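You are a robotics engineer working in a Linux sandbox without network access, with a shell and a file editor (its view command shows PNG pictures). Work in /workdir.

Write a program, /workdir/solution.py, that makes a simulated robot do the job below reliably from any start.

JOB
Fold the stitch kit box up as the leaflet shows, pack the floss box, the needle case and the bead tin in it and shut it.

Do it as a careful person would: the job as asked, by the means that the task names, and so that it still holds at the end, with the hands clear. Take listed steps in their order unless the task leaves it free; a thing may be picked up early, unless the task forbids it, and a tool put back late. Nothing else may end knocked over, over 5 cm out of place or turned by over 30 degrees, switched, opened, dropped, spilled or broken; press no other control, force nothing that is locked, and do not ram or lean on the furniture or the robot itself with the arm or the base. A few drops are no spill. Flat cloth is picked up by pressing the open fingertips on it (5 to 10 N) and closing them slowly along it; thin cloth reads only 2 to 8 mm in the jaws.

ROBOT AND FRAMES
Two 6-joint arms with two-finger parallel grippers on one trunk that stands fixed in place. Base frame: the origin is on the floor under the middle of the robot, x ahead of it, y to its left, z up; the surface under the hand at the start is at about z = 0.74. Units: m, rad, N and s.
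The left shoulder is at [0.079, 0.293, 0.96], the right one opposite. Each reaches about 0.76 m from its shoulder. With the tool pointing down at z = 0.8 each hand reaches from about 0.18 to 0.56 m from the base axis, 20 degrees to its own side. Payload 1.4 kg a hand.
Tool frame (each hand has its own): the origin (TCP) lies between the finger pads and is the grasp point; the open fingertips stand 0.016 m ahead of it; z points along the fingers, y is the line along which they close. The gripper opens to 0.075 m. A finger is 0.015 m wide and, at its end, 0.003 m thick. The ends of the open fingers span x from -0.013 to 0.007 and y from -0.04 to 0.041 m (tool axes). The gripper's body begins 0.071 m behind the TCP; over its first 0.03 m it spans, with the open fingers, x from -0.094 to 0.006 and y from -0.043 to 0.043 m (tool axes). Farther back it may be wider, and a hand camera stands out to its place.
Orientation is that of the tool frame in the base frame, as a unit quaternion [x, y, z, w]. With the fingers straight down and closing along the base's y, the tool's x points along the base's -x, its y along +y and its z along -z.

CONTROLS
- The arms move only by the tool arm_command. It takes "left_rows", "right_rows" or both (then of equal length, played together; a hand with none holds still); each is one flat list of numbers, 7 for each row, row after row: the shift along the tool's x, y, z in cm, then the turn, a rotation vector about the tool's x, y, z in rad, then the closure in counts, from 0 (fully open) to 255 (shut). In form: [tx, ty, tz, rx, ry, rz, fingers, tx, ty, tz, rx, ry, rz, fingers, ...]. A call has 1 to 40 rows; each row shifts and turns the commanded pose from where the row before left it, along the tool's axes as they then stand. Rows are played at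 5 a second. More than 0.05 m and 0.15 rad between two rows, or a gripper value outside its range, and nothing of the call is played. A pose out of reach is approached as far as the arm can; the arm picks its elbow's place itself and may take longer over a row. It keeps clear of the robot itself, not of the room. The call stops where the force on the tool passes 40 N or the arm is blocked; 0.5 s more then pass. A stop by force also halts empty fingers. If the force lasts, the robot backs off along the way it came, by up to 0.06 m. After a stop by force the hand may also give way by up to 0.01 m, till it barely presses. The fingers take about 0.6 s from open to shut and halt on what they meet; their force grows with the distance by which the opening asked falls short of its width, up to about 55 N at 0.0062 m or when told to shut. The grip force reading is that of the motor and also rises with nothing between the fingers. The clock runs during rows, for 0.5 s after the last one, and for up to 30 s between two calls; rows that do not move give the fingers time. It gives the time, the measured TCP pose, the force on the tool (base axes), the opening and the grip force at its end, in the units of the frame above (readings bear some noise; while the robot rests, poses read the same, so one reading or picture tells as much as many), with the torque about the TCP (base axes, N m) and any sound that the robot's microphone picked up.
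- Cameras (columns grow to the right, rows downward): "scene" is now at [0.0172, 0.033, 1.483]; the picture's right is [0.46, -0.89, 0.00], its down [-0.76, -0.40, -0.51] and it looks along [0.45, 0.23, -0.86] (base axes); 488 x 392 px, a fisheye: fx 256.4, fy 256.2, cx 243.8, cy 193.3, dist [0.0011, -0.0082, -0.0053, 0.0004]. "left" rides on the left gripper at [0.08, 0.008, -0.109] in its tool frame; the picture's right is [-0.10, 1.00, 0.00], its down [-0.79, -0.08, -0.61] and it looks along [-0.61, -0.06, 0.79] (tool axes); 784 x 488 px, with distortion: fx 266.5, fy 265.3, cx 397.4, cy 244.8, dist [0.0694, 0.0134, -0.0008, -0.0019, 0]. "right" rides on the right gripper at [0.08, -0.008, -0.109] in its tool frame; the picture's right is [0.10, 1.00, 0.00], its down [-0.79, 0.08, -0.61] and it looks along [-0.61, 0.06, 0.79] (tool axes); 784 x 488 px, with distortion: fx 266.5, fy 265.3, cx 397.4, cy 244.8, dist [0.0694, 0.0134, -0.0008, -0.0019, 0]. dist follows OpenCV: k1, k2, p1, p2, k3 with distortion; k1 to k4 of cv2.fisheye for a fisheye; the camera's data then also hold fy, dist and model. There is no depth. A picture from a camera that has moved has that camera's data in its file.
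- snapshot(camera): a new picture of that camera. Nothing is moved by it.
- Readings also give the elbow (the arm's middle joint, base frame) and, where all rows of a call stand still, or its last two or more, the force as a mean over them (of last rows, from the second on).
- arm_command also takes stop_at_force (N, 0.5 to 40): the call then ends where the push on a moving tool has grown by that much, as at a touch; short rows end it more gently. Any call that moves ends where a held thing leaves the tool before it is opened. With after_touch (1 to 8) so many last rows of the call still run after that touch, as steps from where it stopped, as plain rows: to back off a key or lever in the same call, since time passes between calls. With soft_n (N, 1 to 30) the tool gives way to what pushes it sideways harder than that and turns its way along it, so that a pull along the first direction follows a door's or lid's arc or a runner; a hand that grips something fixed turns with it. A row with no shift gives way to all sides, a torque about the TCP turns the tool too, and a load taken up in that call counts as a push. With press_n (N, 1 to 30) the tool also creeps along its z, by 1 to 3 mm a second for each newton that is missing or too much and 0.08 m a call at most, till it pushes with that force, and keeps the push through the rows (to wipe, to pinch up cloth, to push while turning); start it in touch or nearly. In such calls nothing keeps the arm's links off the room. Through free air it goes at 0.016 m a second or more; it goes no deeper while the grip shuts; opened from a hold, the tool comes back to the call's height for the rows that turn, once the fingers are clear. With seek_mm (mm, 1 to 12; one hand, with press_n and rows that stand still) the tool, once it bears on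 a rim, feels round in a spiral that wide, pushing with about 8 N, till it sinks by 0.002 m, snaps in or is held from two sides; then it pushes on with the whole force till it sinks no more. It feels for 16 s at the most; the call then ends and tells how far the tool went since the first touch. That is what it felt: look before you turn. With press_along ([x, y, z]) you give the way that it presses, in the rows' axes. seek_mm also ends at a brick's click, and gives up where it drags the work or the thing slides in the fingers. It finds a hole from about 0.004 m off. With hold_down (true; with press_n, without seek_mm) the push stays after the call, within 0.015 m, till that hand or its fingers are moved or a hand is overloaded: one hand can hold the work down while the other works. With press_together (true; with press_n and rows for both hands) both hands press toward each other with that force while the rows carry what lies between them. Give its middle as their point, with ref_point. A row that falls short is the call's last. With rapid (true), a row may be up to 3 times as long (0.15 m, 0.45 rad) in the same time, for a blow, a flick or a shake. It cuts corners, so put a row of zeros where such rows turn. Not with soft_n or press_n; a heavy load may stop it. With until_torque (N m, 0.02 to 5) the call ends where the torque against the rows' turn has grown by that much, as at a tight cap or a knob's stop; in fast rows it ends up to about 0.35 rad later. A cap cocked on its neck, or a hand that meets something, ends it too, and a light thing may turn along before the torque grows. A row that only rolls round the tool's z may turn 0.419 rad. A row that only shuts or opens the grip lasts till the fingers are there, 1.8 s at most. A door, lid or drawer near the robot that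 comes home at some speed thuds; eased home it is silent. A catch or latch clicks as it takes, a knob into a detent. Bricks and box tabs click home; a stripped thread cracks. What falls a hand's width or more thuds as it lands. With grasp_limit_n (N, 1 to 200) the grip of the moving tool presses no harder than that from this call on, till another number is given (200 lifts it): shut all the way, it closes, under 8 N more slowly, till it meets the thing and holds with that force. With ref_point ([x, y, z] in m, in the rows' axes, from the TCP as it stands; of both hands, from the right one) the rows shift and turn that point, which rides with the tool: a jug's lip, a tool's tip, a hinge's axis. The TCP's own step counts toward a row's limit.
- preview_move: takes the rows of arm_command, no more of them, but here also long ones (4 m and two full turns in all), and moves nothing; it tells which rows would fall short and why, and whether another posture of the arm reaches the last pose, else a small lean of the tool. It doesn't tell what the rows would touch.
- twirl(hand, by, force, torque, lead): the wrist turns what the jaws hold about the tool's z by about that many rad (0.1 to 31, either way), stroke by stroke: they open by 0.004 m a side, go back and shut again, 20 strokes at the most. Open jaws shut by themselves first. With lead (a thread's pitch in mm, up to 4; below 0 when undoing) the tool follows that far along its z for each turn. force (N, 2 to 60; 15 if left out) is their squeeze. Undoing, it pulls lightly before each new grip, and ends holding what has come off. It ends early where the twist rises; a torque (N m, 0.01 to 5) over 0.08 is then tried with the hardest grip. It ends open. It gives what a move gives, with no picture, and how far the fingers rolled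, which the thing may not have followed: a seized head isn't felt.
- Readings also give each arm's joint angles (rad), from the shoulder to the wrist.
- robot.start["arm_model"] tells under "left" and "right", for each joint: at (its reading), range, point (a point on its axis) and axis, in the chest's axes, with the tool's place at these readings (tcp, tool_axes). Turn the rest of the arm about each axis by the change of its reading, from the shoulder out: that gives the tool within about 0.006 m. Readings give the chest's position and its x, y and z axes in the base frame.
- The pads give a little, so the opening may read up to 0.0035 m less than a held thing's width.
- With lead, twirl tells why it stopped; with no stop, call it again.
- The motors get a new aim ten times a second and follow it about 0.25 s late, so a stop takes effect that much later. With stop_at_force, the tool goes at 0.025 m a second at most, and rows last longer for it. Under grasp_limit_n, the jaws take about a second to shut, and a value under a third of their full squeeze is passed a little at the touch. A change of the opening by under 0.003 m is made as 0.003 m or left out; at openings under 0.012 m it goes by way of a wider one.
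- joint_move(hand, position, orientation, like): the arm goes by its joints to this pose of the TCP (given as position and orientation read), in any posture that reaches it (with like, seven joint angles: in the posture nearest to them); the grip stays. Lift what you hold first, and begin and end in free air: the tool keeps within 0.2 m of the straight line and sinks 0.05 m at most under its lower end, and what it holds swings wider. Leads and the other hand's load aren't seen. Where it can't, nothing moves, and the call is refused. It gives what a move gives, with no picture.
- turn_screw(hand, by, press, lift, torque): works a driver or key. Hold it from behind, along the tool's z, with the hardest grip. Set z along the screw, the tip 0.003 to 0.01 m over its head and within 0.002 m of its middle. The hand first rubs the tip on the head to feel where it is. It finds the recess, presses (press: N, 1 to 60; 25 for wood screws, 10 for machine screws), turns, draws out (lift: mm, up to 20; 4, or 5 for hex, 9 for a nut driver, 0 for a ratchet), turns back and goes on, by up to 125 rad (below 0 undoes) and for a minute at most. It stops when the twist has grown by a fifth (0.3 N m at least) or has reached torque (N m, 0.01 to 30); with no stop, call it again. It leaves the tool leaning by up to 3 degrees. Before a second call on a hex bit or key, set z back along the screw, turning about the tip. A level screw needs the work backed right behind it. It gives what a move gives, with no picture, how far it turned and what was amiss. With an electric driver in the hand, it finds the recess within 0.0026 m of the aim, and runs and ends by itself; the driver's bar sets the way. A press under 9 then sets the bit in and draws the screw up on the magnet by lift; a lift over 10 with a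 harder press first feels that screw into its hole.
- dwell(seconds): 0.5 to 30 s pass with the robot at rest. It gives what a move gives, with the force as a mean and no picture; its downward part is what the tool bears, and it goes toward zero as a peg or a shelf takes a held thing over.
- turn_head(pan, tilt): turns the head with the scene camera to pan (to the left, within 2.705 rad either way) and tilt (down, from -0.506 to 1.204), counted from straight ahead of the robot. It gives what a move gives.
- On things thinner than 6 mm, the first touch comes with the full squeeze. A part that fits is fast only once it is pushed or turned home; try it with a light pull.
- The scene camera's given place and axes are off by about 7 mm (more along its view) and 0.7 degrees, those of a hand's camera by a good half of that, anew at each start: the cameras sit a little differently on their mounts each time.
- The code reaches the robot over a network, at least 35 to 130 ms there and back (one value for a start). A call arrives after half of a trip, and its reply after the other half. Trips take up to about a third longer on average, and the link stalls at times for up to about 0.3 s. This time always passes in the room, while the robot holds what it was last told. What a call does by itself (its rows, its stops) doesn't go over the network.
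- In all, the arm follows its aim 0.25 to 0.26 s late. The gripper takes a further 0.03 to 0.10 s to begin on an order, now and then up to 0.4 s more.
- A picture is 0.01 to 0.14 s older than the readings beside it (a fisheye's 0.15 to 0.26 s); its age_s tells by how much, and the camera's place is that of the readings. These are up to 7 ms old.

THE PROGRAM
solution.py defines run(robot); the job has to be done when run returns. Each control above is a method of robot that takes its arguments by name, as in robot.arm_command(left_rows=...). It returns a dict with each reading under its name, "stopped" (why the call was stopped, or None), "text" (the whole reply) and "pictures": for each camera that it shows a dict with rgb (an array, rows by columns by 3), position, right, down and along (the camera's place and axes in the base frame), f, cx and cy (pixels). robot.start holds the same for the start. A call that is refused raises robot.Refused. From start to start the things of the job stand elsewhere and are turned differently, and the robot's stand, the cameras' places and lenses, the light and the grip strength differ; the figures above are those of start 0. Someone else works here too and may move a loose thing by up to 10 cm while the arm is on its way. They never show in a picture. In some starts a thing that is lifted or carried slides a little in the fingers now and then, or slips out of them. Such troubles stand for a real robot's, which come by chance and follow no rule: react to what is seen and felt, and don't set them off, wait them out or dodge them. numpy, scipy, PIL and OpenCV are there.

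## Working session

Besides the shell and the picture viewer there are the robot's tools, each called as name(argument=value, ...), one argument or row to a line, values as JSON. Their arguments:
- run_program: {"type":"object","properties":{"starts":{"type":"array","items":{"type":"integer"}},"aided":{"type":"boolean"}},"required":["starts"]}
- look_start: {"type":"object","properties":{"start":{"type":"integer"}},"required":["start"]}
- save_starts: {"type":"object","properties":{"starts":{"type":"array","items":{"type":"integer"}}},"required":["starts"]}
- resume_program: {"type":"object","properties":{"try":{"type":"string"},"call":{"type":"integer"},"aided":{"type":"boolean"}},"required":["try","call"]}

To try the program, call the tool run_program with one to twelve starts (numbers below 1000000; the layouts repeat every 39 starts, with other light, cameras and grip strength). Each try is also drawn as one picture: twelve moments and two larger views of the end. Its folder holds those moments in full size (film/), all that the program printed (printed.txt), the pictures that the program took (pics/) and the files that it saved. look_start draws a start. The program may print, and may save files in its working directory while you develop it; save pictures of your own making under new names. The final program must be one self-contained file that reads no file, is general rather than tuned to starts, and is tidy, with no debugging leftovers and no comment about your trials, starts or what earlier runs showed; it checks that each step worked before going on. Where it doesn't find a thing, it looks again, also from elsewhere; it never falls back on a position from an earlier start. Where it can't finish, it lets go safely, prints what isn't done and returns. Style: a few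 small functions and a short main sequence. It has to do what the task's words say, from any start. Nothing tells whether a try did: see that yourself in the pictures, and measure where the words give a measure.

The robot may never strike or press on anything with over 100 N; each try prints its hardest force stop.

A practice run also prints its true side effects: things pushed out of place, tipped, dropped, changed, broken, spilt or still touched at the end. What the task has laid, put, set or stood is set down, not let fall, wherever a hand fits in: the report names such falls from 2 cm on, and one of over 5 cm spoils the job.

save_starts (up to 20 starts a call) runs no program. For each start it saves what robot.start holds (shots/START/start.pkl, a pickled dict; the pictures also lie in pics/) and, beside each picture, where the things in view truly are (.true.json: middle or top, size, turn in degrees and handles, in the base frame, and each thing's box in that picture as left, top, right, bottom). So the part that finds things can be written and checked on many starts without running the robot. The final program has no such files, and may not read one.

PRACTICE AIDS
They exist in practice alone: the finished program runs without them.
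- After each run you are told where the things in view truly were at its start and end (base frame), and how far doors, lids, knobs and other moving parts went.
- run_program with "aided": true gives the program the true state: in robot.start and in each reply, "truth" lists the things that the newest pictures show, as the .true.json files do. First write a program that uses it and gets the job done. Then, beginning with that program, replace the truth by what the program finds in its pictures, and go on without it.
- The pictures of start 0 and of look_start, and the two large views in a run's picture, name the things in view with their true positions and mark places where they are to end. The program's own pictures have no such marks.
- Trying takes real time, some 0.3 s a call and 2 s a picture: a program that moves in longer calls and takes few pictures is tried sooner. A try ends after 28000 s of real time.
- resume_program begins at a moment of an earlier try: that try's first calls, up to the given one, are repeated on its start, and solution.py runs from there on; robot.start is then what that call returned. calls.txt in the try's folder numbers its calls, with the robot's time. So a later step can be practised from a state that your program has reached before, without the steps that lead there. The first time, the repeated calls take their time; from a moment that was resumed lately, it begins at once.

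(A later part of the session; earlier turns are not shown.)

run_program(
  starts=[2028,2030,2031,2033,2034,2036,2037,2039,2040,2042,2043,2057],
)

```text
start 2028: the program ran to its end; ended at 793 s after 375 calls; force stops 0; side effects: none; picture: runs/085_start2028/film.png
truly, at the start (base frame, m): stitch kit box middle [0.4, 0.207, 0.741], turned 4.0 degrees; floss box middle [0.424, -0.243, 0.75], turned 23.0 degrees; stitch kit box inside top [0.4, 0.209, 0.743], turned 4.0 degrees; needle case middle [0.5, -0.041, 0.748], turned -158.0 degrees; bead tin middle [0.31, -0.041, 0.749], turned 11.0 degrees; stitch kit box left front ear middle [0.296, 0.103, 0.741], turned to -0.0 degrees (shut 90.0, open 0.0); stitch kit box left side middle [0.289, 0.2, 0.741], turned to 0.0 degrees (shut 90.0, open 0.0); stitch kit box front wall middle [0.406, 0.112, 0.741], turned to -0.0 degrees (shut 90.0, open 0.0); stitch kit box wall top middle [0.408, 0.085, 0.741], turned to -0.0 degrees (shut 90.0, open 0.0); stitch kit box inner wall middle [0.41, 0.058, 0.741], turned to 0.0 degrees (shut 90.0, open 0.0); stitch kit box left back ear middle [0.283, 0.295, 0.741], turned to 0.0 degrees (shut 90.0, open 0.0); stitch kit box back wall middle [0.393, 0.303, 0.741], turned to -0.0 degrees (shut 90.0, open 0.0); stitch kit box right front ear middle [0.517, 0.118, 0.741], turned to -0.0 degrees (shut 90.0, open 0.0); stitch kit box right side middle [0.51, 0.215, 0.741], turned to 0.0 degrees (shut 90.0, open 0.0); stitch kit box left lid wing middle [0.287, 0.389, 0.741], turned to 0.0 degrees (shut 90.0, open 0.0); stitch kit box right back ear middle [0.503, 0.31, 0.741], turned to 0.0 degrees (shut 90.0, open 0.0)
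truly, at the end (base frame, m): stitch kit box middle [0.402, -0.026, 0.741], turned 8.0 degrees; stitch kit box inside top [0.402, -0.024, 0.743], turned 8.0 degrees; stitch kit box wall top middle [0.411, -0.094, 0.79], turned to 84.4 degrees (shut 90.0, open 0.0); stitch kit box front wall middle [0.411, -0.097, 0.766], turned to 89.4 degrees (shut 90.0, open 0.0); stitch kit box inner wall middle [0.41, -0.09, 0.767], turned to 94.7 degrees (shut 90.0, open 0.0); stitch kit box lid flap middle [0.41, -0.086, 0.77], turned to 87.5 degrees (shut 90.0, open 0.0); stitch kit box back wall middle [0.392, 0.046, 0.766], turned to 87.7 degrees (shut 90.0, open 0.0); stitch kit box left back ear middle [0.334, 0.032, 0.766], turned to 92.5 degrees (shut 90.0, open 0.0); stitch kit box left side middle [0.316, -0.038, 0.766], turned to 89.7 degrees (shut 90.0, open 0.0); stitch kit box left lid wing middle [0.321, -0.033, 0.771], turned to 91.8 degrees (shut 90.0, open 0.0); stitch kit box right back ear middle [0.452, 0.049, 0.765], turned to 91.4 degrees (shut 90.0, open 0.0); stitch kit box lid middle [0.401, -0.019, 0.79], turned to 92.2 degrees (shut 90.0, open 0.0); stitch kit box right lid wing middle [0.481, -0.011, 0.771], turned to 93.6 degrees (shut 90.0, open 0.0); stitch kit box right side middle [0.488, -0.015, 0.766], turned to 89.9 degrees (shut 90.0, open 0.0); leaflet middle [0.727, 0.243, 0.873], turned -89.0 degrees
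truly, parts that move: stitch kit box left front ear turns from 90 (shut) to 0 (open) degrees: -0 at the start, -62.5 to 154.2 on the way, 89.6 at the end; stitch kit box left side turns from 90 (shut) to 0 (open) degrees: 0 at the start, 0 to 156.2 on the way, 89.7 at the end; stitch kit box front wall turns from 90 (shut) to 0 (open) degrees: -0 at the start, -0 to 90.5 on the way, 89.4 at the end; stitch kit box wall top turns from 90 (shut) to 0 (open) degrees: -0 at the start, -0 to 97.6 on the way, 84.4 at the end; stitch kit box inner wall turns from 90 (shut) to 0 (open) degrees: 0 at the start, 0 to 109.3 on the way, 94.7 at the end; stitch kit box left back ear turns from 90 (shut) to 0 (open) degrees: 0 at the start, -62.5 to 172 on the way, 92.5 at the end; stitch kit box back wall turns from 90 (shut) to 0 (open) degrees: -0 at the start, -1 to 90.8 on the way, 87.7 at the end; stitch kit box right front ear turns from 90 (shut) to 0 (open) degrees: -0 at the start, -71.9 to 153.4 on the way, 89.6 at the end
The box is folded, packed and shut.

start 2030: the program ran to its end; ended at 802 s after 366 calls; force stops 0; side effects: none; picture: runs/085_start2030/film.png
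truly, at the start (base frame, m): stitch kit box middle [0.344, 0.082, 0.741], turned 1.0 degrees; floss box middle [0.55, -0.066, 0.75], turned 106.0 degrees; stitch kit box inside top [0.344, 0.084, 0.743], turned 1.0 degrees; needle case middle [0.501, -0.22, 0.748], turned -105.0 degrees; bead tin middle [0.312, -0.303, 0.749], turned 79.0 degrees; stitch kit box inner wall middle [0.346, -0.068, 0.741], turned to 0.0 degrees (shut 90.0, open 0.0); stitch kit box left side middle [0.233, 0.081, 0.741], turned to -0.0 degrees (shut 90.0, open 0.0); stitch kit box left front ear middle [0.235, -0.017, 0.741], turned to -0.0 degrees (shut 90.0, open 0.0); stitch kit box wall top middle [0.346, -0.041, 0.741], turned to -0.0 degrees (shut 90.0, open 0.0); stitch kit box front wall middle [0.345, -0.014, 0.741], turned to -0.0 degrees (shut 90.0, open 0.0); stitch kit box left back ear middle [0.232, 0.176, 0.741], turned to 0.0 degrees (shut 90.0, open 0.0); stitch kit box back wall middle [0.343, 0.178, 0.741], turned to -0.0 degrees (shut 90.0, open 0.0); stitch kit box right front ear middle [0.456, -0.014, 0.741], turned to -0.0 degrees (shut 90.0, open 0.0); stitch kit box right side middle [0.455, 0.084, 0.741], turned to 0.0 degrees (shut 90.0, open 0.0); stitch kit box left lid wing middle [0.241, 0.27, 0.741], turned to 0.0 degrees (shut 90.0, open 0.0); stitch kit box right back ear middle [0.453, 0.179, 0.741], turned to 0.0 degrees (shut 90.0, open 0.0)
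truly, at the end (base frame, m): stitch kit box middle [0.401, -0.021, 0.741], turned 8.0 degrees; stitch kit box inside top [0.401, -0.02, 0.743], turned 8.0 degrees; stitch kit box wall top middle [0.411, -0.089, 0.79], turned to 85.7 degrees (shut 90.0, open 0.0); stitch kit box front wall middle [0.412, -0.092, 0.766], turned to 89.4 degrees (shut 90.0, open 0.0); stitch kit box inner wall middle [0.411, -0.085, 0.766], turned to 93.5 degrees (shut 90.0, open 0.0); stitch kit box lid flap middle [0.41, -0.081, 0.77], turned to 87.2 degrees (shut 90.0, open 0.0); stitch kit box back wall middle [0.391, 0.051, 0.766], turned to 87.4 degrees (shut 90.0, open 0.0); stitch kit box left back ear middle [0.333, 0.038, 0.765], turned to 90.0 degrees (shut 90.0, open 0.0); stitch kit box left side middle [0.316, -0.034, 0.766], turned to 90.2 degrees (shut 90.0, open 0.0); stitch kit box left lid wing middle [0.32, -0.029, 0.772], turned to 91.1 degrees (shut 90.0, open 0.0); stitch kit box right back ear middle [0.451, 0.055, 0.766], turned to 90.4 degrees (shut 90.0, open 0.0); stitch kit box lid middle [0.4, -0.014, 0.79], turned to 92.4 degrees (shut 90.0, open 0.0); stitch kit box right lid wing middle [0.481, -0.005, 0.772], turned to 93.8 degrees (shut 90.0, open 0.0); stitch kit box right side middle [0.487, -0.009, 0.766], turned to 89.7 degrees (shut 90.0, open 0.0)
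truly, parts that move: stitch kit box inner wall turns from 90 (shut) to 0 (open) degrees: 0 at the start, 0 to 100.9 on the way, 93.5 at the end; stitch kit box left side turns from 90 (shut) to 0 (open) degrees: -0 at the start, -0 to 147.7 on the way, 90.2 at the end; stitch kit box left front ear turns from 90 (shut) to 0 (open) degrees: -0 at the start, -32.2 to 155.6 on the way, 89.6 at the end; stitch kit box wall top turns from 90 (shut) to 0 (open) degrees: -0 at the start, -0 to 97.5 on the way, 85.7 at the end; stitch kit box front wall turns from 90 (shut) to 0 (open) degrees: -0 at the start, -0 to 90.4 on the way, 89.4 at the end; stitch kit box left back ear turns from 90 (shut) to 0 (open) degrees: 0 at the start, -32.2 to 172 on the way, 90 at the end; stitch kit box back wall turns from 90 (shut) to 0 (open) degrees: -0 at the start, -1 to 90.8 on the way, 87.4 at the end; stitch kit box right front ear turns from 90 (shut) to 0 (open) degrees: -0 at the start, -37.2 to 149.9 on the way, 89.6 at the end
The box is folded, packed and shut.

start 2031: the program ran to its end; ended at 797 s after 375 calls; force stops 0; side effects: none; picture: runs/085_start2031/film.png
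truly, at the start (base frame, m): stitch kit box middle [0.391, 0.101, 0.741], turned -38.0 degrees; floss box middle [0.485, -0.161, 0.75], turned -98.0 degrees; stitch kit box inside top [0.392, 0.103, 0.743], turned -38.0 degrees; needle case middle [0.32, -0.216, 0.748], turned 121.0 degrees; bead tin middle [0.4, -0.18, 0.749], turned -167.0 degrees; stitch kit box front wall middle [0.332, 0.026, 0.741], turned to -0.0 degrees (shut 90.0, open 0.0); stitch kit box wall top middle [0.315, 0.004, 0.741], turned to -0.0 degrees (shut 90.0, open 0.0); stitch kit box left front ear middle [0.244, 0.092, 0.741], turned to -0.0 degrees (shut 90.0, open 0.0); stitch kit box left side middle [0.303, 0.169, 0.741], turned to 0.0 degrees (shut 90.0, open 0.0); stitch kit box inner wall middle [0.299, -0.017, 0.741], turned to 0.0 degrees (shut 90.0, open 0.0); stitch kit box right front ear middle [0.419, -0.043, 0.741], turned to -0.0 degrees (shut 90.0, open 0.0); stitch kit box right side middle [0.478, 0.034, 0.741], turned to 0.0 degrees (shut 90.0, open 0.0); stitch kit box back wall middle [0.449, 0.177, 0.741], turned to -0.0 degrees (shut 90.0, open 0.0); stitch kit box left back ear middle [0.362, 0.244, 0.741], turned to 0.0 degrees (shut 90.0, open 0.0); stitch kit box right back ear middle [0.536, 0.109, 0.741], turned to 0.0 degrees (shut 90.0, open 0.0); stitch kit box lid middle [0.505, 0.249, 0.741], turned to 0.0 degrees (shut 90.0, open 0.0)
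truly, at the end (base frame, m): stitch kit box middle [0.403, -0.018, 0.741], turned 9.0 degrees; stitch kit box inside top [0.402, -0.016, 0.743], turned 9.0 degrees; stitch kit box wall top middle [0.413, -0.085, 0.79], turned to 83.8 degrees (shut 90.0, open 0.0); stitch kit box front wall middle [0.413, -0.089, 0.766], turned to 89.4 degrees (shut 90.0, open 0.0); stitch kit box inner wall middle [0.412, -0.082, 0.767], turned to 95.3 degrees (shut 90.0, open 0.0); stitch kit box lid flap middle [0.412, -0.077, 0.771], turned to 87.3 degrees (shut 90.0, open 0.0); stitch kit box back wall middle [0.392, 0.054, 0.766], turned to 87.4 degrees (shut 90.0, open 0.0); stitch kit box left back ear middle [0.334, 0.041, 0.765], turned to 90.4 degrees (shut 90.0, open 0.0); stitch kit box left side middle [0.317, -0.03, 0.766], turned to 90.7 degrees (shut 90.0, open 0.0); stitch kit box left lid wing middle [0.321, -0.026, 0.772], turned to 91.5 degrees (shut 90.0, open 0.0); stitch kit box right back ear middle [0.451, 0.059, 0.766], turned to 89.9 degrees (shut 90.0, open 0.0); stitch kit box lid middle [0.402, -0.01, 0.79], turned to 92.3 degrees (shut 90.0, open 0.0); stitch kit box right lid wing middle [0.482, -0.001, 0.772], turned to 93.7 degrees (shut 90.0, open 0.0); stitch kit box right side middle [0.488, -0.005, 0.766], turned to 89.8 degrees (shut 90.0, open 0.0)
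truly, parts that move: stitch kit box front wall turns from 90 (shut) to 0 (open) degrees: -0 at the start, -0 to 90.5 on the way, 89.4 at the end; stitch kit box wall top turns from 90 (shut) to 0 (open) degrees: -0 at the start, -0 to 97.9 on the way, 83.8 at the end; stitch kit box left front ear turns from 90 (shut) to 0 (open) degrees: -0 at the start, -37.8 to 156.7 on the way, 89.6 at the end; stitch kit box left side turns from 90 (shut) to 0 (open) degrees: 0 at the start, 0 to 149.1 on the way, 90.7 at the end; stitch kit box inner wall turns from 90 (shut) to 0 (open) degrees: 0 at the start, 0 to 109.6 on the way, 95.3 at the end; stitch kit box right front ear turns from 90 (shut) to 0 (open) degrees: -0 at the start, -66.1 to 152.8 on the way, 89.6 at the end; stitch kit box right side turns from 90 (shut) to 0 (open) degrees: 0 at the start, 0 to 157.1 on the way, 89.8 at the end; stitch kit box back wall turns from 90 (shut) to 0 (open) degrees: -0 at the start, -0.9 to 90.8 on the way, 87.4 at the end
The box is folded, packed and shut.

start 2033: the program ran to its end; ended at 812 s after 372 calls; force stops 0; side effects: none; picture: runs/085_start2033/film.png
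truly, at the start (base frame, m): stitch kit box middle [0.474, 0.173, 0.741], turned 39.0 degrees; floss box middle [0.518, -0.09, 0.75], turned 1.0 degrees; stitch kit box inside top [0.473, 0.175, 0.743], turned 39.0 degrees; needle case middle [0.69, 0.023, 0.748], turned 82.0 degrees; bead tin middle [0.361, -0.033, 0.749], turned -153.0 degrees; stitch kit box left lid wing middle [0.277, 0.257, 0.741], turned to 0.0 degrees (shut 90.0, open 0.0); stitch kit box left back ear middle [0.328, 0.177, 0.741], turned to 0.0 degrees (shut 90.0, open 0.0); stitch kit box lid middle [0.357, 0.318, 0.741], turned to -0.0 degrees (shut 90.0, open 0.0); stitch kit box back wall middle [0.414, 0.248, 0.741], turned to -0.0 degrees (shut 90.0, open 0.0); stitch kit box left side middle [0.388, 0.103, 0.741], turned to 0.0 degrees (shut 90.0, open 0.0); stitch kit box lid flap middle [0.302, 0.384, 0.741], turned to 0.0 degrees (shut 90.0, open 0.0); stitch kit box right lid wing middle [0.432, 0.383, 0.741], turned to 0.0 degrees (shut 90.0, open 0.0); stitch kit box right back ear middle [0.5, 0.317, 0.741], turned to 0.0 degrees (shut 90.0, open 0.0); stitch kit box left front ear middle [0.45, 0.028, 0.741], turned to -0.0 degrees (shut 90.0, open 0.0); stitch kit box right side middle [0.56, 0.243, 0.741], turned to -0.0 degrees (shut 90.0, open 0.0); stitch kit box front wall middle [0.535, 0.099, 0.741], turned to -0.0 degrees (shut 90.0, open 0.0)
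truly, at the end (base frame, m): stitch kit box middle [0.401, -0.012, 0.741], turned 10.0 degrees; stitch kit box inside top [0.401, -0.01, 0.743], turned 10.0 degrees; stitch kit box wall top middle [0.414, -0.079, 0.79], turned to 82.1 degrees (shut 90.0, open 0.0); stitch kit box front wall middle [0.414, -0.083, 0.766], turned to 89.5 degrees (shut 90.0, open 0.0); stitch kit box inner wall middle [0.413, -0.076, 0.767], turned to 97.0 degrees (shut 90.0, open 0.0); stitch kit box lid flap middle [0.412, -0.072, 0.77], turned to 87.6 degrees (shut 90.0, open 0.0); stitch kit box back wall middle [0.389, 0.059, 0.766], turned to 87.9 degrees (shut 90.0, open 0.0); stitch kit box left back ear middle [0.331, 0.043, 0.765], turned to 94.6 degrees (shut 90.0, open 0.0); stitch kit box right back ear middle [0.448, 0.064, 0.766], turned to 92.8 degrees (shut 90.0, open 0.0); stitch kit box left side middle [0.317, -0.027, 0.766], turned to 90.6 degrees (shut 90.0, open 0.0); stitch kit box left lid wing middle [0.321, -0.023, 0.771], turned to 91.5 degrees (shut 90.0, open 0.0); stitch kit box lid middle [0.4, -0.005, 0.789], turned to 92.2 degrees (shut 90.0, open 0.0); stitch kit box right lid wing middle [0.481, 0.006, 0.771], turned to 93.2 degrees (shut 90.0, open 0.0); stitch kit box right side middle [0.487, 0.003, 0.766], turned to 89.8 degrees (shut 90.0, open 0.0)
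truly, parts that move: stitch kit box left lid wing turns from 90 (shut) to 0 (open) degrees: 0 at the start, -1.1 to 153.9 on the way, 91.5 at the end; stitch kit box left back ear turns from 90 (shut) to 0 (open) degrees: 0 at the start, -39.2 to 172 on the way, 94.6 at the end; stitch kit box lid turns from 90 (shut) to 0 (open) degrees: -0 at the start, -1.2 to 92.2 on the way, 92.2 at the end; stitch kit box back wall turns from 90 (shut) to 0 (open) degrees: -0 at the start, -0.9 to 90.8 on the way, 87.9 at the end; stitch kit box left side turns from 90 (shut) to 0 (open) degrees: 0 at the start, 0 to 149.5 on the way, 90.6 at the end; stitch kit box lid flap turns from 90 (shut) to 0 (open) degrees: 0 at the start, -21.2 to 129 on the way, 87.6 at the end; stitch kit box right lid wing turns from 90 (shut) to 0 (open) degrees: 0 at the start, 0 to 156.5 on the way, 93.2 at the end; stitch kit box right back ear turns from 90 (shut) to 0 (open) degrees: 0 at the start, -29.1 to 161.4 on the way, 92.8 at the end
The box is folded, packed and shut.

start 2034: the program ran to its end; ended at 786 s after 369 calls; force stops 0; side effects: none; picture: runs/085_start2034/film.png
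truly, at the start (base frame, m): stitch kit box middle [0.471, 0.146, 0.741], turned 24.0 degrees; floss box middle [0.636, -0.158, 0.75], turned -164.0 degrees; stitch kit box inside top [0.47, 0.147, 0.743], turned 24.0 degrees; needle case middle [0.434, -0.105, 0.748], turned -163.0 degrees; bead tin middle [0.342, -0.144, 0.749], turned 74.0 degrees; stitch kit box left side middle [0.369, 0.1, 0.741], turned to 0.0 degrees (shut 90.0, open 0.0); stitch kit box left back ear middle [0.331, 0.187, 0.741], turned to 0.0 degrees (shut 90.0, open 0.0); stitch kit box left front ear middle [0.409, 0.012, 0.741], turned to -0.0 degrees (shut 90.0, open 0.0); stitch kit box left lid wing middle [0.302, 0.277, 0.741], turned to 0.0 degrees (shut 90.0, open 0.0); stitch kit box back wall middle [0.431, 0.233, 0.741], turned to -0.0 degrees (shut 90.0, open 0.0); stitch kit box front wall middle [0.51, 0.058, 0.741], turned to -0.0 degrees (shut 90.0, open 0.0); stitch kit box wall top middle [0.521, 0.033, 0.741], turned to -0.0 degrees (shut 90.0, open 0.0); stitch kit box lid middle [0.394, 0.316, 0.741], turned to 0.0 degrees (shut 90.0, open 0.0); stitch kit box inner wall middle [0.532, 0.009, 0.741], turned to 0.0 degrees (shut 90.0, open 0.0); stitch kit box right side middle [0.572, 0.191, 0.741], turned to 0.0 degrees (shut 90.0, open 0.0); stitch kit box right back ear middle [0.532, 0.278, 0.741], turned to 0.0 degrees (shut 90.0, open 0.0)
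truly, at the end (base frame, m): stitch kit box middle [0.401, -0.016, 0.741], turned 12.0 degrees; stitch kit box inside top [0.401, -0.014, 0.743], turned 12.0 degrees; stitch kit box wall top middle [0.416, -0.083, 0.79], turned to 85.1 degrees (shut 90.0, open 0.0); stitch kit box front wall middle [0.416, -0.086, 0.766], turned to 89.4 degrees (shut 90.0, open 0.0); stitch kit box inner wall middle [0.415, -0.079, 0.766], turned to 94.0 degrees (shut 90.0, open 0.0); stitch kit box lid flap middle [0.414, -0.075, 0.769], turned to 87.4 degrees (shut 90.0, open 0.0); stitch kit box back wall middle [0.386, 0.055, 0.766], turned to 87.9 degrees (shut 90.0, open 0.0); stitch kit box left back ear middle [0.329, 0.037, 0.766], turned to 93.5 degrees (shut 90.0, open 0.0); stitch kit box left side middle [0.316, -0.034, 0.766], turned to 89.7 degrees (shut 90.0, open 0.0); stitch kit box left lid wing middle [0.32, -0.029, 0.771], turned to 90.5 degrees (shut 90.0, open 0.0); stitch kit box right back ear middle [0.446, 0.062, 0.766], turned to 93.6 degrees (shut 90.0, open 0.0); stitch kit box lid middle [0.4, -0.009, 0.789], turned to 92.3 degrees (shut 90.0, open 0.0); stitch kit box right lid wing middle [0.479, 0.005, 0.771], turned to 94.1 degrees (shut 90.0, open 0.0); stitch kit box right side middle [0.486, 0.002, 0.766], turned to 89.8 degrees (shut 90.0, open 0.0)
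truly, parts that move: stitch kit box left side turns from 90 (shut) to 0 (open) degrees: 0 at the start, -0.1 to 157 on the way, 89.7 at the end; stitch kit box left back ear turns from 90 (shut) to 0 (open) degrees: 0 at the start, -65.4 to 172 on the way, 93.5 at the end; stitch kit box left front ear turns from 90 (shut) to 0 (open) degrees: -0 at the start, -65.4 to 147.6 on the way, 89.6 at the end; stitch kit box left lid wing turns from 90 (shut) to 0 (open) degrees: 0 at the start, -1.3 to 153.9 on the way, 90.5 at the end; stitch kit box back wall turns from 90 (shut) to 0 (open) degrees: -0 at the start, -1 to 90.8 on the way, 87.9 at the end; stitch kit box front wall turns from 90 (shut) to 0 (open) degrees: -0 at the start, -0 to 90.6 on the way, 89.4 at the end; stitch kit box wall top turns from 90 (shut) to 0 (open) degrees: -0 at the start, -0 to 97.5 on the way, 85.1 at the end; stitch kit box lid turns from 90 (shut) to 0 (open) degrees: 0 at the start, -0.6 to 93.8 on the way, 92.3 at the end
Setback (make room): the floss box is not where it was
The box is folded, packed and shut.

start 2036: the program ran to its end; ended at 766 s after 362 calls; force stops 0; side effects: none; picture: runs/085_start2036/film.png
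truly, at the start (base frame, m): stitch kit box middle [0.447, -0.024, 0.741], turned 36.0 degrees; floss box middle [0.49, -0.265, 0.75], turned -114.0 degrees; stitch kit box inside top [0.446, -0.023, 0.743], turned 36.0 degrees; needle case middle [0.28, -0.359, 0.748], turned -106.0 degrees; bead tin middle [0.319, -0.206, 0.749], turned 9.0 degrees; stitch kit box left back ear middle [0.301, -0.013, 0.741], turned to 0.0 degrees (shut 90.0, open 0.0); stitch kit box left lid wing middle [0.254, 0.069, 0.741], turned to 0.0 degrees (shut 90.0, open 0.0); stitch kit box left side middle [0.357, -0.09, 0.741], turned to -0.0 degrees (shut 90.0, open 0.0); stitch kit box back wall middle [0.39, 0.053, 0.741], turned to -0.0 degrees (shut 90.0, open 0.0); stitch kit box lid middle [0.336, 0.126, 0.741], turned to -0.0 degrees (shut 90.0, open 0.0); stitch kit box left front ear middle [0.415, -0.168, 0.741], turned to -0.0 degrees (shut 90.0, open 0.0); stitch kit box lid flap middle [0.285, 0.195, 0.741], turned to 0.0 degrees (shut 90.0, open 0.0); stitch kit box front wall middle [0.503, -0.101, 0.741], turned to -0.0 degrees (shut 90.0, open 0.0); stitch kit box right back ear middle [0.479, 0.118, 0.741], turned to 0.0 degrees (shut 90.0, open 0.0); stitch kit box right lid wing middle [0.415, 0.187, 0.741], turned to 0.0 degrees (shut 90.0, open 0.0); stitch kit box wall top middle [0.52, -0.123, 0.741], turned to -0.0 degrees (shut 90.0, open 0.0)
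truly, at the end (base frame, m): stitch kit box middle [0.399, -0.017, 0.741], turned 8.0 degrees; stitch kit box inside top [0.399, -0.016, 0.743], turned 8.0 degrees; stitch kit box wall top middle [0.409, -0.085, 0.79], turned to 84.3 degrees (shut 90.0, open 0.0); stitch kit box front wall middle [0.409, -0.088, 0.766], turned to 89.4 degrees (shut 90.0, open 0.0); stitch kit box inner wall middle [0.408, -0.081, 0.767], turned to 94.8 degrees (shut 90.0, open 0.0); stitch kit box lid flap middle [0.407, -0.077, 0.77], turned to 87.3 degrees (shut 90.0, open 0.0); stitch kit box back wall middle [0.389, 0.055, 0.766], turned to 87.5 degrees (shut 90.0, open 0.0); stitch kit box left back ear middle [0.331, 0.042, 0.765], turned to 90.8 degrees (shut 90.0, open 0.0); stitch kit box left side middle [0.314, -0.029, 0.766], turned to 90.4 degrees (shut 90.0, open 0.0); stitch kit box left lid wing middle [0.317, -0.025, 0.772], turned to 90.5 degrees (shut 90.0, open 0.0); stitch kit box right back ear middle [0.449, 0.058, 0.766], turned to 90.7 degrees (shut 90.0, open 0.0); stitch kit box lid middle [0.398, -0.01, 0.79], turned to 92.4 degrees (shut 90.0, open 0.0); stitch kit box right lid wing middle [0.479, -0.002, 0.772], turned to 93.2 degrees (shut 90.0, open 0.0); stitch kit box right side middle [0.485, -0.005, 0.766], turned to 89.7 degrees (shut 90.0, open 0.0)
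truly, parts that move: stitch kit box left back ear turns from 90 (shut) to 0 (open) degrees: 0 at the start, -24.8 to 172 on the way, 90.8 at the end; stitch kit box left lid wing turns from 90 (shut) to 0 (open) degrees: 0 at the start, -1.2 to 154.4 on the way, 90.5 at the end; stitch kit box left side turns from 90 (shut) to 0 (open) degrees: -0 at the start, -0 to 145.1 on the way, 90.4 at the end; stitch kit box back wall turns from 90 (shut) to 0 (open) degrees: -0 at the start, -1.1 to 90.8 on the way, 87.5 at the end; stitch kit box lid turns from 90 (shut) to 0 (open) degrees: -0 at the start, -0.2 to 94.6 on the way, 92.4 at the end; stitch kit box left front ear turns from 90 (shut) to 0 (open) degrees: -0 at the start, -24.9 to 156.2 on the way, 89.6 at the end; stitch kit box lid flap turns from 90 (shut) to 0 (open) degrees: 0 at the start, -19.9 to 128.9 on the way, 87.3 at the end; stitch kit box front wall turns from 90 (shut) to 0 (open) degrees: -0 at the start, -0 to 90.5 on the way, 89.4 at the end
The box is folded, packed and shut.

start 2037: the program ran to its end; ended at 793 s after 376 calls; force stops 0; side effects: none; picture: runs/085_start2037/film.png
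truly, at the start (base frame, m): stitch kit box middle [0.367, 0.091, 0.741], turned 5.0 degrees; floss box middle [0.341, -0.247, 0.75], turned 162.0 degrees; stitch kit box inside top [0.367, 0.093, 0.743], turned 5.0 degrees; needle case middle [0.264, -0.377, 0.748], turned 103.0 degrees; bead tin middle [0.438, -0.185, 0.749], turned 46.0 degrees; stitch kit box left front ear middle [0.266, -0.016, 0.741], turned to -0.0 degrees (shut 90.0, open 0.0); stitch kit box left side middle [0.257, 0.081, 0.741], turned to 0.0 degrees (shut 90.0, open 0.0); stitch kit box front wall middle [0.376, -0.004, 0.741], turned to -0.0 degrees (shut 90.0, open 0.0); stitch kit box wall top middle [0.378, -0.032, 0.741], turned to -0.0 degrees (shut 90.0, open 0.0); stitch kit box inner wall middle [0.381, -0.058, 0.741], turned to 0.0 degrees (shut 90.0, open 0.0); stitch kit box left back ear middle [0.249, 0.176, 0.741], turned to 0.0 degrees (shut 90.0, open 0.0); stitch kit box back wall middle [0.359, 0.186, 0.741], turned to -0.0 degrees (shut 90.0, open 0.0); stitch kit box right front ear middle [0.486, 0.004, 0.741], turned to -0.0 degrees (shut 90.0, open 0.0); stitch kit box right side middle [0.477, 0.101, 0.741], turned to 0.0 degrees (shut 90.0, open 0.0); stitch kit box left lid wing middle [0.251, 0.271, 0.741], turned to 0.0 degrees (shut 90.0, open 0.0); stitch kit box right back ear middle [0.469, 0.196, 0.741], turned to 0.0 degrees (shut 90.0, open 0.0)
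truly, at the end (base frame, m): stitch kit box middle [0.4, -0.018, 0.741], turned 9.0 degrees; stitch kit box inside top [0.4, -0.016, 0.743], turned 9.0 degrees; stitch kit box wall top middle [0.411, -0.086, 0.789], turned to 94.8 degrees (shut 90.0, open 0.0); stitch kit box front wall middle [0.412, -0.089, 0.766], turned to 89.4 degrees (shut 90.0, open 0.0); stitch kit box inner wall middle [0.411, -0.082, 0.765], turned to 84.3 degrees (shut 90.0, open 0.0); stitch kit box lid flap middle [0.41, -0.078, 0.77], turned to 87.6 degrees (shut 90.0, open 0.0); stitch kit box back wall middle [0.389, 0.053, 0.766], turned to 87.9 degrees (shut 90.0, open 0.0); stitch kit box left back ear middle [0.331, 0.038, 0.765], turned to 94.5 degrees (shut 90.0, open 0.0); stitch kit box left side middle [0.315, -0.032, 0.766], turned to 90.1 degrees (shut 90.0, open 0.0); stitch kit box left lid wing middle [0.319, -0.028, 0.771], turned to 91.3 degrees (shut 90.0, open 0.0); stitch kit box right back ear middle [0.448, 0.056, 0.765], turned to 94.8 degrees (shut 90.0, open 0.0); stitch kit box lid middle [0.399, -0.012, 0.79], turned to 92.0 degrees (shut 90.0, open 0.0); stitch kit box right lid wing middle [0.48, -0.002, 0.771], turned to 93.4 degrees (shut 90.0, open 0.0); stitch kit box right side middle [0.485, -0.004, 0.766], turned to 90.5 degrees (shut 90.0, open 0.0); leaflet middle [0.726, 0.087, 0.873], turned -102.0 degrees
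truly, parts that move: stitch kit box left front ear turns from 90 (shut) to 0 (open) degrees: -0 at the start, -32.3 to 149.7 on the way, 89.6 at the end; stitch kit box left side turns from 90 (shut) to 0 (open) degrees: 0 at the start, 0 to 147.7 on the way, 90.1 at the end; stitch kit box front wall turns from 90 (shut) to 0 (open) degrees: -0 at the start, -0.2 to 90.5 on the way, 89.4 at the end; stitch kit box wall top turns from 90 (shut) to 0 (open) degrees: -0 at the start, -0 to 94.9 on the way, 94.8 at the end; stitch kit box inner wall turns from 90 (shut) to 0 (open) degrees: 0 at the start, -2.6 to 98.1 on the way, 84.3 at the end; stitch kit box left back ear turns from 90 (shut) to 0 (open) degrees: 0 at the start, -32.2 to 172 on the way, 94.5 at the end; stitch kit box back wall turns from 90 (shut) to 0 (open) degrees: -0 at the start, -1 to 90.8 on the way, 87.9 at the end; stitch kit box right front ear turns from 90 (shut) to 0 (open) degrees: -0 at the start, -72.6 to 153.4 on the way, 89.6 at the end
The box is folded, packed and shut.

start 2039: the program ran to its end; ended at 800 s after 362 calls; force stops 0; side effects: none; picture: runs/085_start2039/film.png
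truly, at the start (base frame, m): stitch kit box middle [0.509, 0.023, 0.741], turned 27.0 degrees; floss box middle [0.452, -0.234, 0.75], turned 28.0 degrees; stitch kit box inside top [0.508, 0.024, 0.743], turned 27.0 degrees; needle case middle [0.637, -0.171, 0.748], turned -168.0 degrees; bead tin middle [0.351, -0.145, 0.749], turned 104.0 degrees; stitch kit box left back ear middle [0.367, 0.057, 0.741], turned to 0.0 degrees (shut 90.0, open 0.0); stitch kit box left lid wing middle [0.334, 0.145, 0.741], turned to 0.0 degrees (shut 90.0, open 0.0); stitch kit box left front ear middle [0.455, -0.115, 0.741], turned to -0.0 degrees (shut 90.0, open 0.0); stitch kit box left side middle [0.411, -0.028, 0.741], turned to 0.0 degrees (shut 90.0, open 0.0); stitch kit box back wall middle [0.466, 0.108, 0.741], turned to -0.0 degrees (shut 90.0, open 0.0); stitch kit box lid middle [0.424, 0.188, 0.741], turned to 0.0 degrees (shut 90.0, open 0.0); stitch kit box lid flap middle [0.385, 0.265, 0.741], turned to 0.0 degrees (shut 90.0, open 0.0); stitch kit box inner wall middle [0.578, -0.111, 0.741], turned to 0.0 degrees (shut 90.0, open 0.0); stitch kit box wall top middle [0.565, -0.087, 0.741], turned to -0.0 degrees (shut 90.0, open 0.0); stitch kit box front wall middle [0.553, -0.063, 0.741], turned to -0.0 degrees (shut 90.0, open 0.0); stitch kit box right lid wing middle [0.512, 0.237, 0.741], turned to 0.0 degrees (shut 90.0, open 0.0)
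truly, at the end (base frame, m): stitch kit box middle [0.404, -0.01, 0.741], turned 8.0 degrees; stitch kit box inside top [0.403, -0.008, 0.743], turned 8.0 degrees; stitch kit box wall top middle [0.413, -0.077, 0.79], turned to 84.7 degrees (shut 90.0, open 0.0); stitch kit box front wall middle [0.414, -0.081, 0.766], turned to 89.4 degrees (shut 90.0, open 0.0); stitch kit box inner wall middle [0.413, -0.074, 0.766], turned to 94.4 degrees (shut 90.0, open 0.0); stitch kit box lid flap middle [0.412, -0.069, 0.77], turned to 87.2 degrees (shut 90.0, open 0.0); stitch kit box back wall middle [0.394, 0.062, 0.766], turned to 87.4 degrees (shut 90.0, open 0.0); stitch kit box left back ear middle [0.335, 0.05, 0.765], turned to 90.3 degrees (shut 90.0, open 0.0); stitch kit box right back ear middle [0.453, 0.066, 0.765], turned to 90.1 degrees (shut 90.0, open 0.0); stitch kit box left side middle [0.318, -0.022, 0.766], turned to 90.1 degrees (shut 90.0, open 0.0); stitch kit box left lid wing middle [0.322, -0.017, 0.772], turned to 91.9 degrees (shut 90.0, open 0.0); stitch kit box lid middle [0.403, -0.003, 0.79], turned to 92.4 degrees (shut 90.0, open 0.0); stitch kit box right lid wing middle [0.483, 0.006, 0.772], turned to 93.0 degrees (shut 90.0, open 0.0); stitch kit box right side middle [0.489, 0.002, 0.766], turned to 90.0 degrees (shut 90.0, open 0.0)
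truly, parts that move: stitch kit box left back ear turns from 90 (shut) to 0 (open) degrees: 0 at the start, -36.9 to 172 on the way, 90.3 at the end; stitch kit box left lid wing turns from 90 (shut) to 0 (open) degrees: 0 at the start, 0 to 155 on the way, 91.9 at the end; stitch kit box left front ear turns from 90 (shut) to 0 (open) degrees: -0 at the start, -36.9 to 159.1 on the way, 89.6 at the end; stitch kit box left side turns from 90 (shut) to 0 (open) degrees: 0 at the start, 0 to 148.8 on the way, 90.1 at the end; stitch kit box back wall turns from 90 (shut) to 0 (open) degrees: -0 at the start, -1 to 90.8 on the way, 87.4 at the end; stitch kit box lid turns from 90 (shut) to 0 (open) degrees: 0 at the start, -0.4 to 93.9 on the way, 92.4 at the end; stitch kit box lid flap turns from 90 (shut) to 0 (open) degrees: 0 at the start, -16.3 to 126.2 on the way, 87.2 at the end; stitch kit box inner wall turns from 90 (shut) to 0 (open) degrees: 0 at the start, 0 to 106 on the way, 94.4 at the end
The box is folded, packed and shut.

start 2040: the program ran to its end; ended at 815 s after 369 calls; force stops 0; side effects: none; picture: runs/085_start2040/film.png
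truly, at the start (base frame, m): stitch kit box middle [0.363, 0.211, 0.741], turned 22.0 degrees; floss box middle [0.503, -0.019, 0.75], turned 100.0 degrees; stitch kit box inside top [0.362, 0.213, 0.743], turned 22.0 degrees; needle case middle [0.366, -0.115, 0.748], turned 39.0 degrees; bead tin middle [0.637, -0.164, 0.749], turned 24.0 degrees; stitch kit box left side middle [0.261, 0.169, 0.741], turned to 0.0 degrees (shut 90.0, open 0.0); stitch kit box front wall middle [0.4, 0.123, 0.741], turned to -0.0 degrees (shut 90.0, open 0.0); stitch kit box back wall middle [0.326, 0.3, 0.741], turned to -0.0 degrees (shut 90.0, open 0.0); stitch kit box wall top middle [0.41, 0.097, 0.741], turned to -0.0 degrees (shut 90.0, open 0.0); stitch kit box left front ear middle [0.298, 0.079, 0.741], turned to -0.0 degrees (shut 90.0, open 0.0); stitch kit box right side middle [0.465, 0.254, 0.741], turned to -0.0 degrees (shut 90.0, open 0.0); stitch kit box left back ear middle [0.225, 0.257, 0.741], turned to 0.0 degrees (shut 90.0, open 0.0); stitch kit box inner wall middle [0.421, 0.073, 0.741], turned to -0.0 degrees (shut 90.0, open 0.0); stitch kit box right front ear middle [0.502, 0.163, 0.741], turned to -0.0 degrees (shut 90.0, open 0.0); stitch kit box right back ear middle [0.429, 0.341, 0.741], turned to 0.0 degrees (shut 90.0, open 0.0); stitch kit box lid middle [0.292, 0.383, 0.741], turned to -0.0 degrees (shut 90.0, open 0.0)
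truly, at the end (base frame, m): stitch kit box middle [0.397, -0.002, 0.741], turned 10.0 degrees; stitch kit box inside top [0.397, -0.001, 0.743], turned 10.0 degrees; stitch kit box wall top middle [0.409, -0.07, 0.79], turned to 84.6 degrees (shut 90.0, open 0.0); stitch kit box back wall middle [0.385, 0.069, 0.766], turned to 88.0 degrees (shut 90.0, open 0.0); stitch kit box front wall middle [0.41, -0.073, 0.766], turned to 89.4 degrees (shut 90.0, open 0.0); stitch kit box inner wall middle [0.408, -0.066, 0.766], turned to 94.5 degrees (shut 90.0, open 0.0); stitch kit box lid flap middle [0.408, -0.062, 0.771], turned to 88.2 degrees (shut 90.0, open 0.0); stitch kit box left back ear middle [0.327, 0.052, 0.765], turned to 94.8 degrees (shut 90.0, open 0.0); stitch kit box right back ear middle [0.445, 0.073, 0.766], turned to 94.7 degrees (shut 90.0, open 0.0); stitch kit box left side middle [0.312, -0.017, 0.766], turned to 89.9 degrees (shut 90.0, open 0.0); stitch kit box left lid wing middle [0.316, -0.013, 0.772], turned to 89.0 degrees (shut 90.0, open 0.0); stitch kit box lid middle [0.396, 0.004, 0.79], turned to 91.5 degrees (shut 90.0, open 0.0); stitch kit box right lid wing middle [0.477, 0.015, 0.772], turned to 92.3 degrees (shut 90.0, open 0.0); stitch kit box right side middle [0.482, 0.013, 0.766], turned to 89.9 degrees (shut 90.0, open 0.0); leaflet middle [0.759, 0.192, 0.873], turned -100.0 degrees
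truly, parts that move: stitch kit box left side turns from 90 (shut) to 0 (open) degrees: 0 at the start, 0 to 153.7 on the way, 89.9 at the end; stitch kit box front wall turns from 90 (shut) to 0 (open) degrees: -0 at the start, -0 to 90.5 on the way, 89.4 at the end; stitch kit box back wall turns from 90 (shut) to 0 (open) degrees: -0 at the start, -1 to 90.8 on the way, 88 at the end; stitch kit box wall top turns from 90 (shut) to 0 (open) degrees: -0 at the start, -0 to 97.6 on the way, 84.6 at the end; stitch kit box left front ear turns from 90 (shut) to 0 (open) degrees: -0 at the start, -54.5 to 148.7 on the way, 89.6 at the end; stitch kit box right side turns from 90 (shut) to 0 (open) degrees: -0 at the start, -0 to 146.6 on the way, 89.9 at the end; stitch kit box left back ear turns from 90 (shut) to 0 (open) degrees: 0 at the start, -54.5 to 172 on the way, 94.8 at the end; stitch kit box inner wall turns from 90 (shut) to 0 (open) degrees: -0 at the start, -1.2 to 109.5 on the way, 94.5 at the end
The box is folded, packed and shut.

start 2042: the program ran to its end; ended at 809 s after 374 calls; force stops 0; side effects: none; picture: runs/085_start2042/film.png
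truly, at the start (base frame, m): stitch kit box middle [0.393, 0.156, 0.741], turned 26.0 degrees; floss box middle [0.517, -0.236, 0.75], turned 166.0 degrees; stitch kit box inside top [0.393, 0.158, 0.743], turned 26.0 degrees; needle case middle [0.353, -0.098, 0.748], turned -24.0 degrees; bead tin middle [0.496, -0.156, 0.749], turned 91.0 degrees; stitch kit box back wall middle [0.352, 0.243, 0.741], turned to -0.0 degrees (shut 90.0, open 0.0); stitch kit box left side middle [0.294, 0.108, 0.741], turned to 0.0 degrees (shut 90.0, open 0.0); stitch kit box left back ear middle [0.252, 0.194, 0.741], turned to 0.0 degrees (shut 90.0, open 0.0); stitch kit box front wall middle [0.435, 0.07, 0.741], turned to -0.0 degrees (shut 90.0, open 0.0); stitch kit box right side middle [0.493, 0.205, 0.741], turned to -0.0 degrees (shut 90.0, open 0.0); stitch kit box left front ear middle [0.336, 0.02, 0.741], turned to -0.0 degrees (shut 90.0, open 0.0); stitch kit box wall top middle [0.447, 0.045, 0.741], turned to -0.0 degrees (shut 90.0, open 0.0); stitch kit box right back ear middle [0.451, 0.29, 0.741], turned to 0.0 degrees (shut 90.0, open 0.0); stitch kit box lid middle [0.312, 0.324, 0.741], turned to -0.0 degrees (shut 90.0, open 0.0); stitch kit box left lid wing middle [0.221, 0.283, 0.741], turned to 0.0 degrees (shut 90.0, open 0.0); stitch kit box inner wall middle [0.459, 0.021, 0.741], turned to -0.0 degrees (shut 90.0, open 0.0)
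truly, at the end (base frame, m): stitch kit box middle [0.407, -0.024, 0.741], turned 9.0 degrees; stitch kit box inside top [0.407, -0.022, 0.743], turned 9.0 degrees; stitch kit box wall top middle [0.417, -0.092, 0.79], turned to 85.2 degrees (shut 90.0, open 0.0); stitch kit box front wall middle [0.418, -0.095, 0.766], turned to 89.4 degrees (shut 90.0, open 0.0); stitch kit box inner wall middle [0.417, -0.088, 0.766], turned to 93.9 degrees (shut 90.0, open 0.0); stitch kit box lid flap middle [0.416, -0.084, 0.769], turned to 87.3 degrees (shut 90.0, open 0.0); stitch kit box back wall middle [0.396, 0.048, 0.766], turned to 87.9 degrees (shut 90.0, open 0.0); stitch kit box left back ear middle [0.338, 0.032, 0.765], turned to 94.2 degrees (shut 90.0, open 0.0); stitch kit box left side middle [0.322, -0.037, 0.766], turned to 90.9 degrees (shut 90.0, open 0.0); stitch kit box left lid wing middle [0.325, -0.033, 0.771], turned to 90.3 degrees (shut 90.0, open 0.0); stitch kit box right back ear middle [0.456, 0.051, 0.765], turned to 93.7 degrees (shut 90.0, open 0.0); stitch kit box lid middle [0.406, -0.017, 0.789], turned to 92.5 degrees (shut 90.0, open 0.0); stitch kit box right lid wing middle [0.486, -0.008, 0.771], turned to 93.2 degrees (shut 90.0, open 0.0); stitch kit box right side middle [0.492, -0.011, 0.766], turned to 90.0 degrees (shut 90.0, open 0.0)
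truly, parts that move: stitch kit box back wall turns from 90 (shut) to 0 (open) degrees: -0 at the start, -0.9 to 90.8 on the way, 87.9 at the end; stitch kit box left side turns from 90 (shut) to 0 (open) degrees: 0 at the start, 0 to 146.7 on the way, 90.9 at the end; stitch kit box left back ear turns from 90 (shut) to 0 (open) degrees: 0 at the start, -27.9 to 172 on the way, 94.2 at the end; stitch kit box front wall turns from 90 (shut) to 0 (open) degrees: -0 at the start, -0 to 90.6 on the way, 89.4 at the end; stitch kit box right side turns from 90 (shut) to 0 (open) degrees: -0 at the start, -0 to 159.1 on the way, 90 at the end; stitch kit box left front ear turns from 90 (shut) to 0 (open) degrees: -0 at the start, -27.9 to 164.8 on the way, 89.6 at the end; stitch kit box wall top turns from 90 (shut) to 0 (open) degrees: -0 at the start, -0 to 97.5 on the way, 85.2 at the end; stitch kit box right back ear turns from 90 (shut) to 0 (open) degrees: 0 at the start, -72.8 to 167.4 on the way, 93.7 at the end
The box is folded, packed and shut.

start 2043: the program ran to its end; ended at 763 s after 356 calls; force stops 0; side effects: none; picture: runs/085_start2043/film.png
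truly, at the start (base frame, m): stitch kit box middle [0.428, 0.012, 0.741], turned -12.0 degrees; floss box middle [0.314, -0.22, 0.75], turned -83.0 degrees; stitch kit box inside top [0.429, 0.013, 0.743], turned -12.0 degrees; needle case middle [0.446, -0.365, 0.748], turned 91.0 degrees; bead tin middle [0.522, -0.304, 0.749], turned 23.0 degrees; stitch kit box left side middle [0.32, 0.035, 0.741], turned to 0.0 degrees (shut 90.0, open 0.0); stitch kit box left front ear middle [0.3, -0.06, 0.741], turned to -0.0 degrees (shut 90.0, open 0.0); stitch kit box left back ear middle [0.341, 0.128, 0.741], turned to 0.0 degrees (shut 90.0, open 0.0); stitch kit box front wall middle [0.408, -0.082, 0.741], turned to -0.0 degrees (shut 90.0, open 0.0); stitch kit box back wall middle [0.449, 0.105, 0.741], turned to -0.0 degrees (shut 90.0, open 0.0); stitch kit box wall top middle [0.402, -0.109, 0.741], turned to -0.0 degrees (shut 90.0, open 0.0); stitch kit box left lid wing middle [0.371, 0.218, 0.741], turned to 0.0 degrees (shut 90.0, open 0.0); stitch kit box inner wall middle [0.396, -0.135, 0.741], turned to 0.0 degrees (shut 90.0, open 0.0); stitch kit box lid middle [0.468, 0.194, 0.741], turned to 0.0 degrees (shut 90.0, open 0.0); stitch kit box right side middle [0.536, -0.012, 0.741], turned to 0.0 degrees (shut 90.0, open 0.0); stitch kit box right front ear middle [0.516, -0.107, 0.741], turned to -0.0 degrees (shut 90.0, open 0.0)
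truly, at the end (base frame, m): stitch kit box middle [0.401, -0.019, 0.741], turned 8.0 degrees; stitch kit box inside top [0.401, -0.017, 0.743], turned 8.0 degrees; stitch kit box wall top middle [0.411, -0.086, 0.79], turned to 83.5 degrees (shut 90.0, open 0.0); stitch kit box front wall middle [0.412, -0.09, 0.766], turned to 89.4 degrees (shut 90.0, open 0.0); stitch kit box inner wall middle [0.411, -0.083, 0.767], turned to 95.6 degrees (shut 90.0, open 0.0); stitch kit box lid flap middle [0.41, -0.078, 0.769], turned to 87.3 degrees (shut 90.0, open 0.0); stitch kit box back wall middle [0.391, 0.053, 0.766], turned to 87.9 degrees (shut 90.0, open 0.0); stitch kit box left back ear middle [0.333, 0.039, 0.766], turned to 93.6 degrees (shut 90.0, open 0.0); stitch kit box left side middle [0.316, -0.031, 0.766], turned to 89.8 degrees (shut 90.0, open 0.0); stitch kit box left lid wing middle [0.32, -0.027, 0.771], turned to 90.8 degrees (shut 90.0, open 0.0); stitch kit box right back ear middle [0.451, 0.057, 0.766], turned to 92.4 degrees (shut 90.0, open 0.0); stitch kit box lid middle [0.4, -0.012, 0.789], turned to 92.4 degrees (shut 90.0, open 0.0); stitch kit box right lid wing middle [0.481, -0.003, 0.771], turned to 93.2 degrees (shut 90.0, open 0.0); stitch kit box right side middle [0.487, -0.006, 0.766], turned to 89.8 degrees (shut 90.0, open 0.0)
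truly, parts that move: stitch kit box left side turns from 90 (shut) to 0 (open) degrees: 0 at the start, 0 to 147.1 on the way, 89.8 at the end; stitch kit box left front ear turns from 90 (shut) to 0 (open) degrees: -0 at the start, -29.2 to 157 on the way, 89.6 at the end; stitch kit box left back ear turns from 90 (shut) to 0 (open) degrees: 0 at the start, -29.2 to 172 on the way, 93.6 at the end; stitch kit box front wall turns from 90 (shut) to 0 (open) degrees: -0 at the start, -0 to 90.5 on the way, 89.4 at the end; stitch kit box back wall turns from 90 (shut) to 0 (open) degrees: -0 at the start, -1 to 90.8 on the way, 87.9 at the end; stitch kit box wall top turns from 90 (shut) to 0 (open) degrees: -0 at the start, -0 to 97.7 on the way, 83.5 at the end; stitch kit box left lid wing turns from 90 (shut) to 0 (open) degrees: 0 at the start, -0.5 to 152.6 on the way, 90.8 at the end; stitch kit box inner wall turns from 90 (shut) to 0 (open) degrees: 0 at the start, 0 to 109.6 on the way, 95.6 at the end
Setback (pack the bead tin): the bead tin is not in the fingers
The box is folded, packed and shut.

start 2057: the program ran to its end; ended at 804 s after 388 calls; force stops 0; side effects: none; picture: runs/085_start2057/film.png
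truly, at the start (base frame, m): stitch kit box middle [0.35, 0.064, 0.741], turned -142.0 degrees; floss box middle [0.269, -0.297, 0.75], turned 59.0 degrees; stitch kit box inside top [0.351, 0.063, 0.743], turned -142.0 degrees; needle case middle [0.456, -0.246, 0.748], turned 178.0 degrees; bead tin middle [0.281, -0.165, 0.749], turned 53.0 degrees; stitch kit box right side middle [0.263, -0.004, 0.741], turned to 0.0 degrees (shut 90.0, open 0.0); stitch kit box right back ear middle [0.321, -0.079, 0.741], turned to 0.0 degrees (shut 90.0, open 0.0); stitch kit box right front ear middle [0.203, 0.073, 0.741], turned to -0.0 degrees (shut 90.0, open 0.0); stitch kit box back wall middle [0.409, -0.011, 0.741], turned to -0.0 degrees (shut 90.0, open 0.0); stitch kit box front wall middle [0.291, 0.14, 0.741], turned to -0.0 degrees (shut 90.0, open 0.0); stitch kit box right lid wing middle [0.387, -0.147, 0.741], turned to 0.0 degrees (shut 90.0, open 0.0); stitch kit box wall top middle [0.274, 0.161, 0.741], turned to -0.0 degrees (shut 90.0, open 0.0); stitch kit box inner wall middle [0.258, 0.183, 0.741], turned to 0.0 degrees (shut 90.0, open 0.0); stitch kit box lid middle [0.465, -0.083, 0.741], turned to 0.0 degrees (shut 90.0, open 0.0); stitch kit box left side middle [0.437, 0.132, 0.741], turned to 0.0 degrees (shut 90.0, open 0.0); stitch kit box left back ear middle [0.496, 0.057, 0.741], turned to 0.0 degrees (shut 90.0, open 0.0)
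truly, at the end (base frame, m): stitch kit box middle [0.4, -0.017, 0.741], turned 8.0 degrees; stitch kit box inside top [0.4, -0.015, 0.743], turned 8.0 degrees; stitch kit box wall top middle [0.41, -0.084, 0.79], turned to 84.2 degrees (shut 90.0, open 0.0); stitch kit box front wall middle [0.41, -0.088, 0.766], turned to 89.4 degrees (shut 90.0, open 0.0); stitch kit box inner wall middle [0.409, -0.081, 0.767], turned to 94.9 degrees (shut 90.0, open 0.0); stitch kit box lid flap middle [0.409, -0.076, 0.77], turned to 87.2 degrees (shut 90.0, open 0.0); stitch kit box back wall middle [0.39, 0.055, 0.766], turned to 87.4 degrees (shut 90.0, open 0.0); stitch kit box left back ear middle [0.332, 0.043, 0.766], turned to 90.1 degrees (shut 90.0, open 0.0); stitch kit box left side middle [0.314, -0.029, 0.766], turned to 89.7 degrees (shut 90.0, open 0.0); stitch kit box left lid wing middle [0.319, -0.024, 0.772], turned to 91.5 degrees (shut 90.0, open 0.0); stitch kit box right back ear middle [0.45, 0.059, 0.766], turned to 89.8 degrees (shut 90.0, open 0.0); stitch kit box lid middle [0.399, -0.009, 0.79], turned to 92.4 degrees (shut 90.0, open 0.0); stitch kit box right lid wing middle [0.48, -0.001, 0.772], turned to 93.5 degrees (shut 90.0, open 0.0); stitch kit box right side middle [0.486, -0.004, 0.766], turned to 89.8 degrees (shut 90.0, open 0.0); leaflet middle [0.688, 0.261, 0.873], turned -78.0 degrees
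truly, parts that move: stitch kit box right side turns from 90 (shut) to 0 (open) degrees: 0 at the start, 0 to 158.2 on the way, 89.8 at the end; stitch kit box right back ear turns from 90 (shut) to 0 (open) degrees: 0 at the start, -69.8 to 163.3 on the way, 89.8 at the end; stitch kit box right front ear turns from 90 (shut) to 0 (open) degrees: -0 at the start, -69.8 to 153 on the way, 89.6 at the end; stitch kit box back wall turns from 90 (shut) to 0 (open) degrees: -0 at the start, -2.6 to 90.8 on the way, 87.4 at the end; stitch kit box front wall turns from 90 (shut) to 0 (open) degrees: -0 at the start, -0 to 90.5 on the way, 89.4 at the end; stitch kit box right lid wing turns from 90 (shut) to 0 (open) degrees: 0 at the start, 0 to 157.7 on the way, 93.5 at the end; stitch kit box wall top turns from 90 (shut) to 0 (open) degrees: -0 at the start, -0.1 to 97.5 on the way, 84.2 at the end; stitch kit box inner wall turns from 90 (shut) to 0 (open) degrees: 0 at the start, -1 to 109.3 on the way, 94.9 at the end
The box is folded, packed and shut.
```

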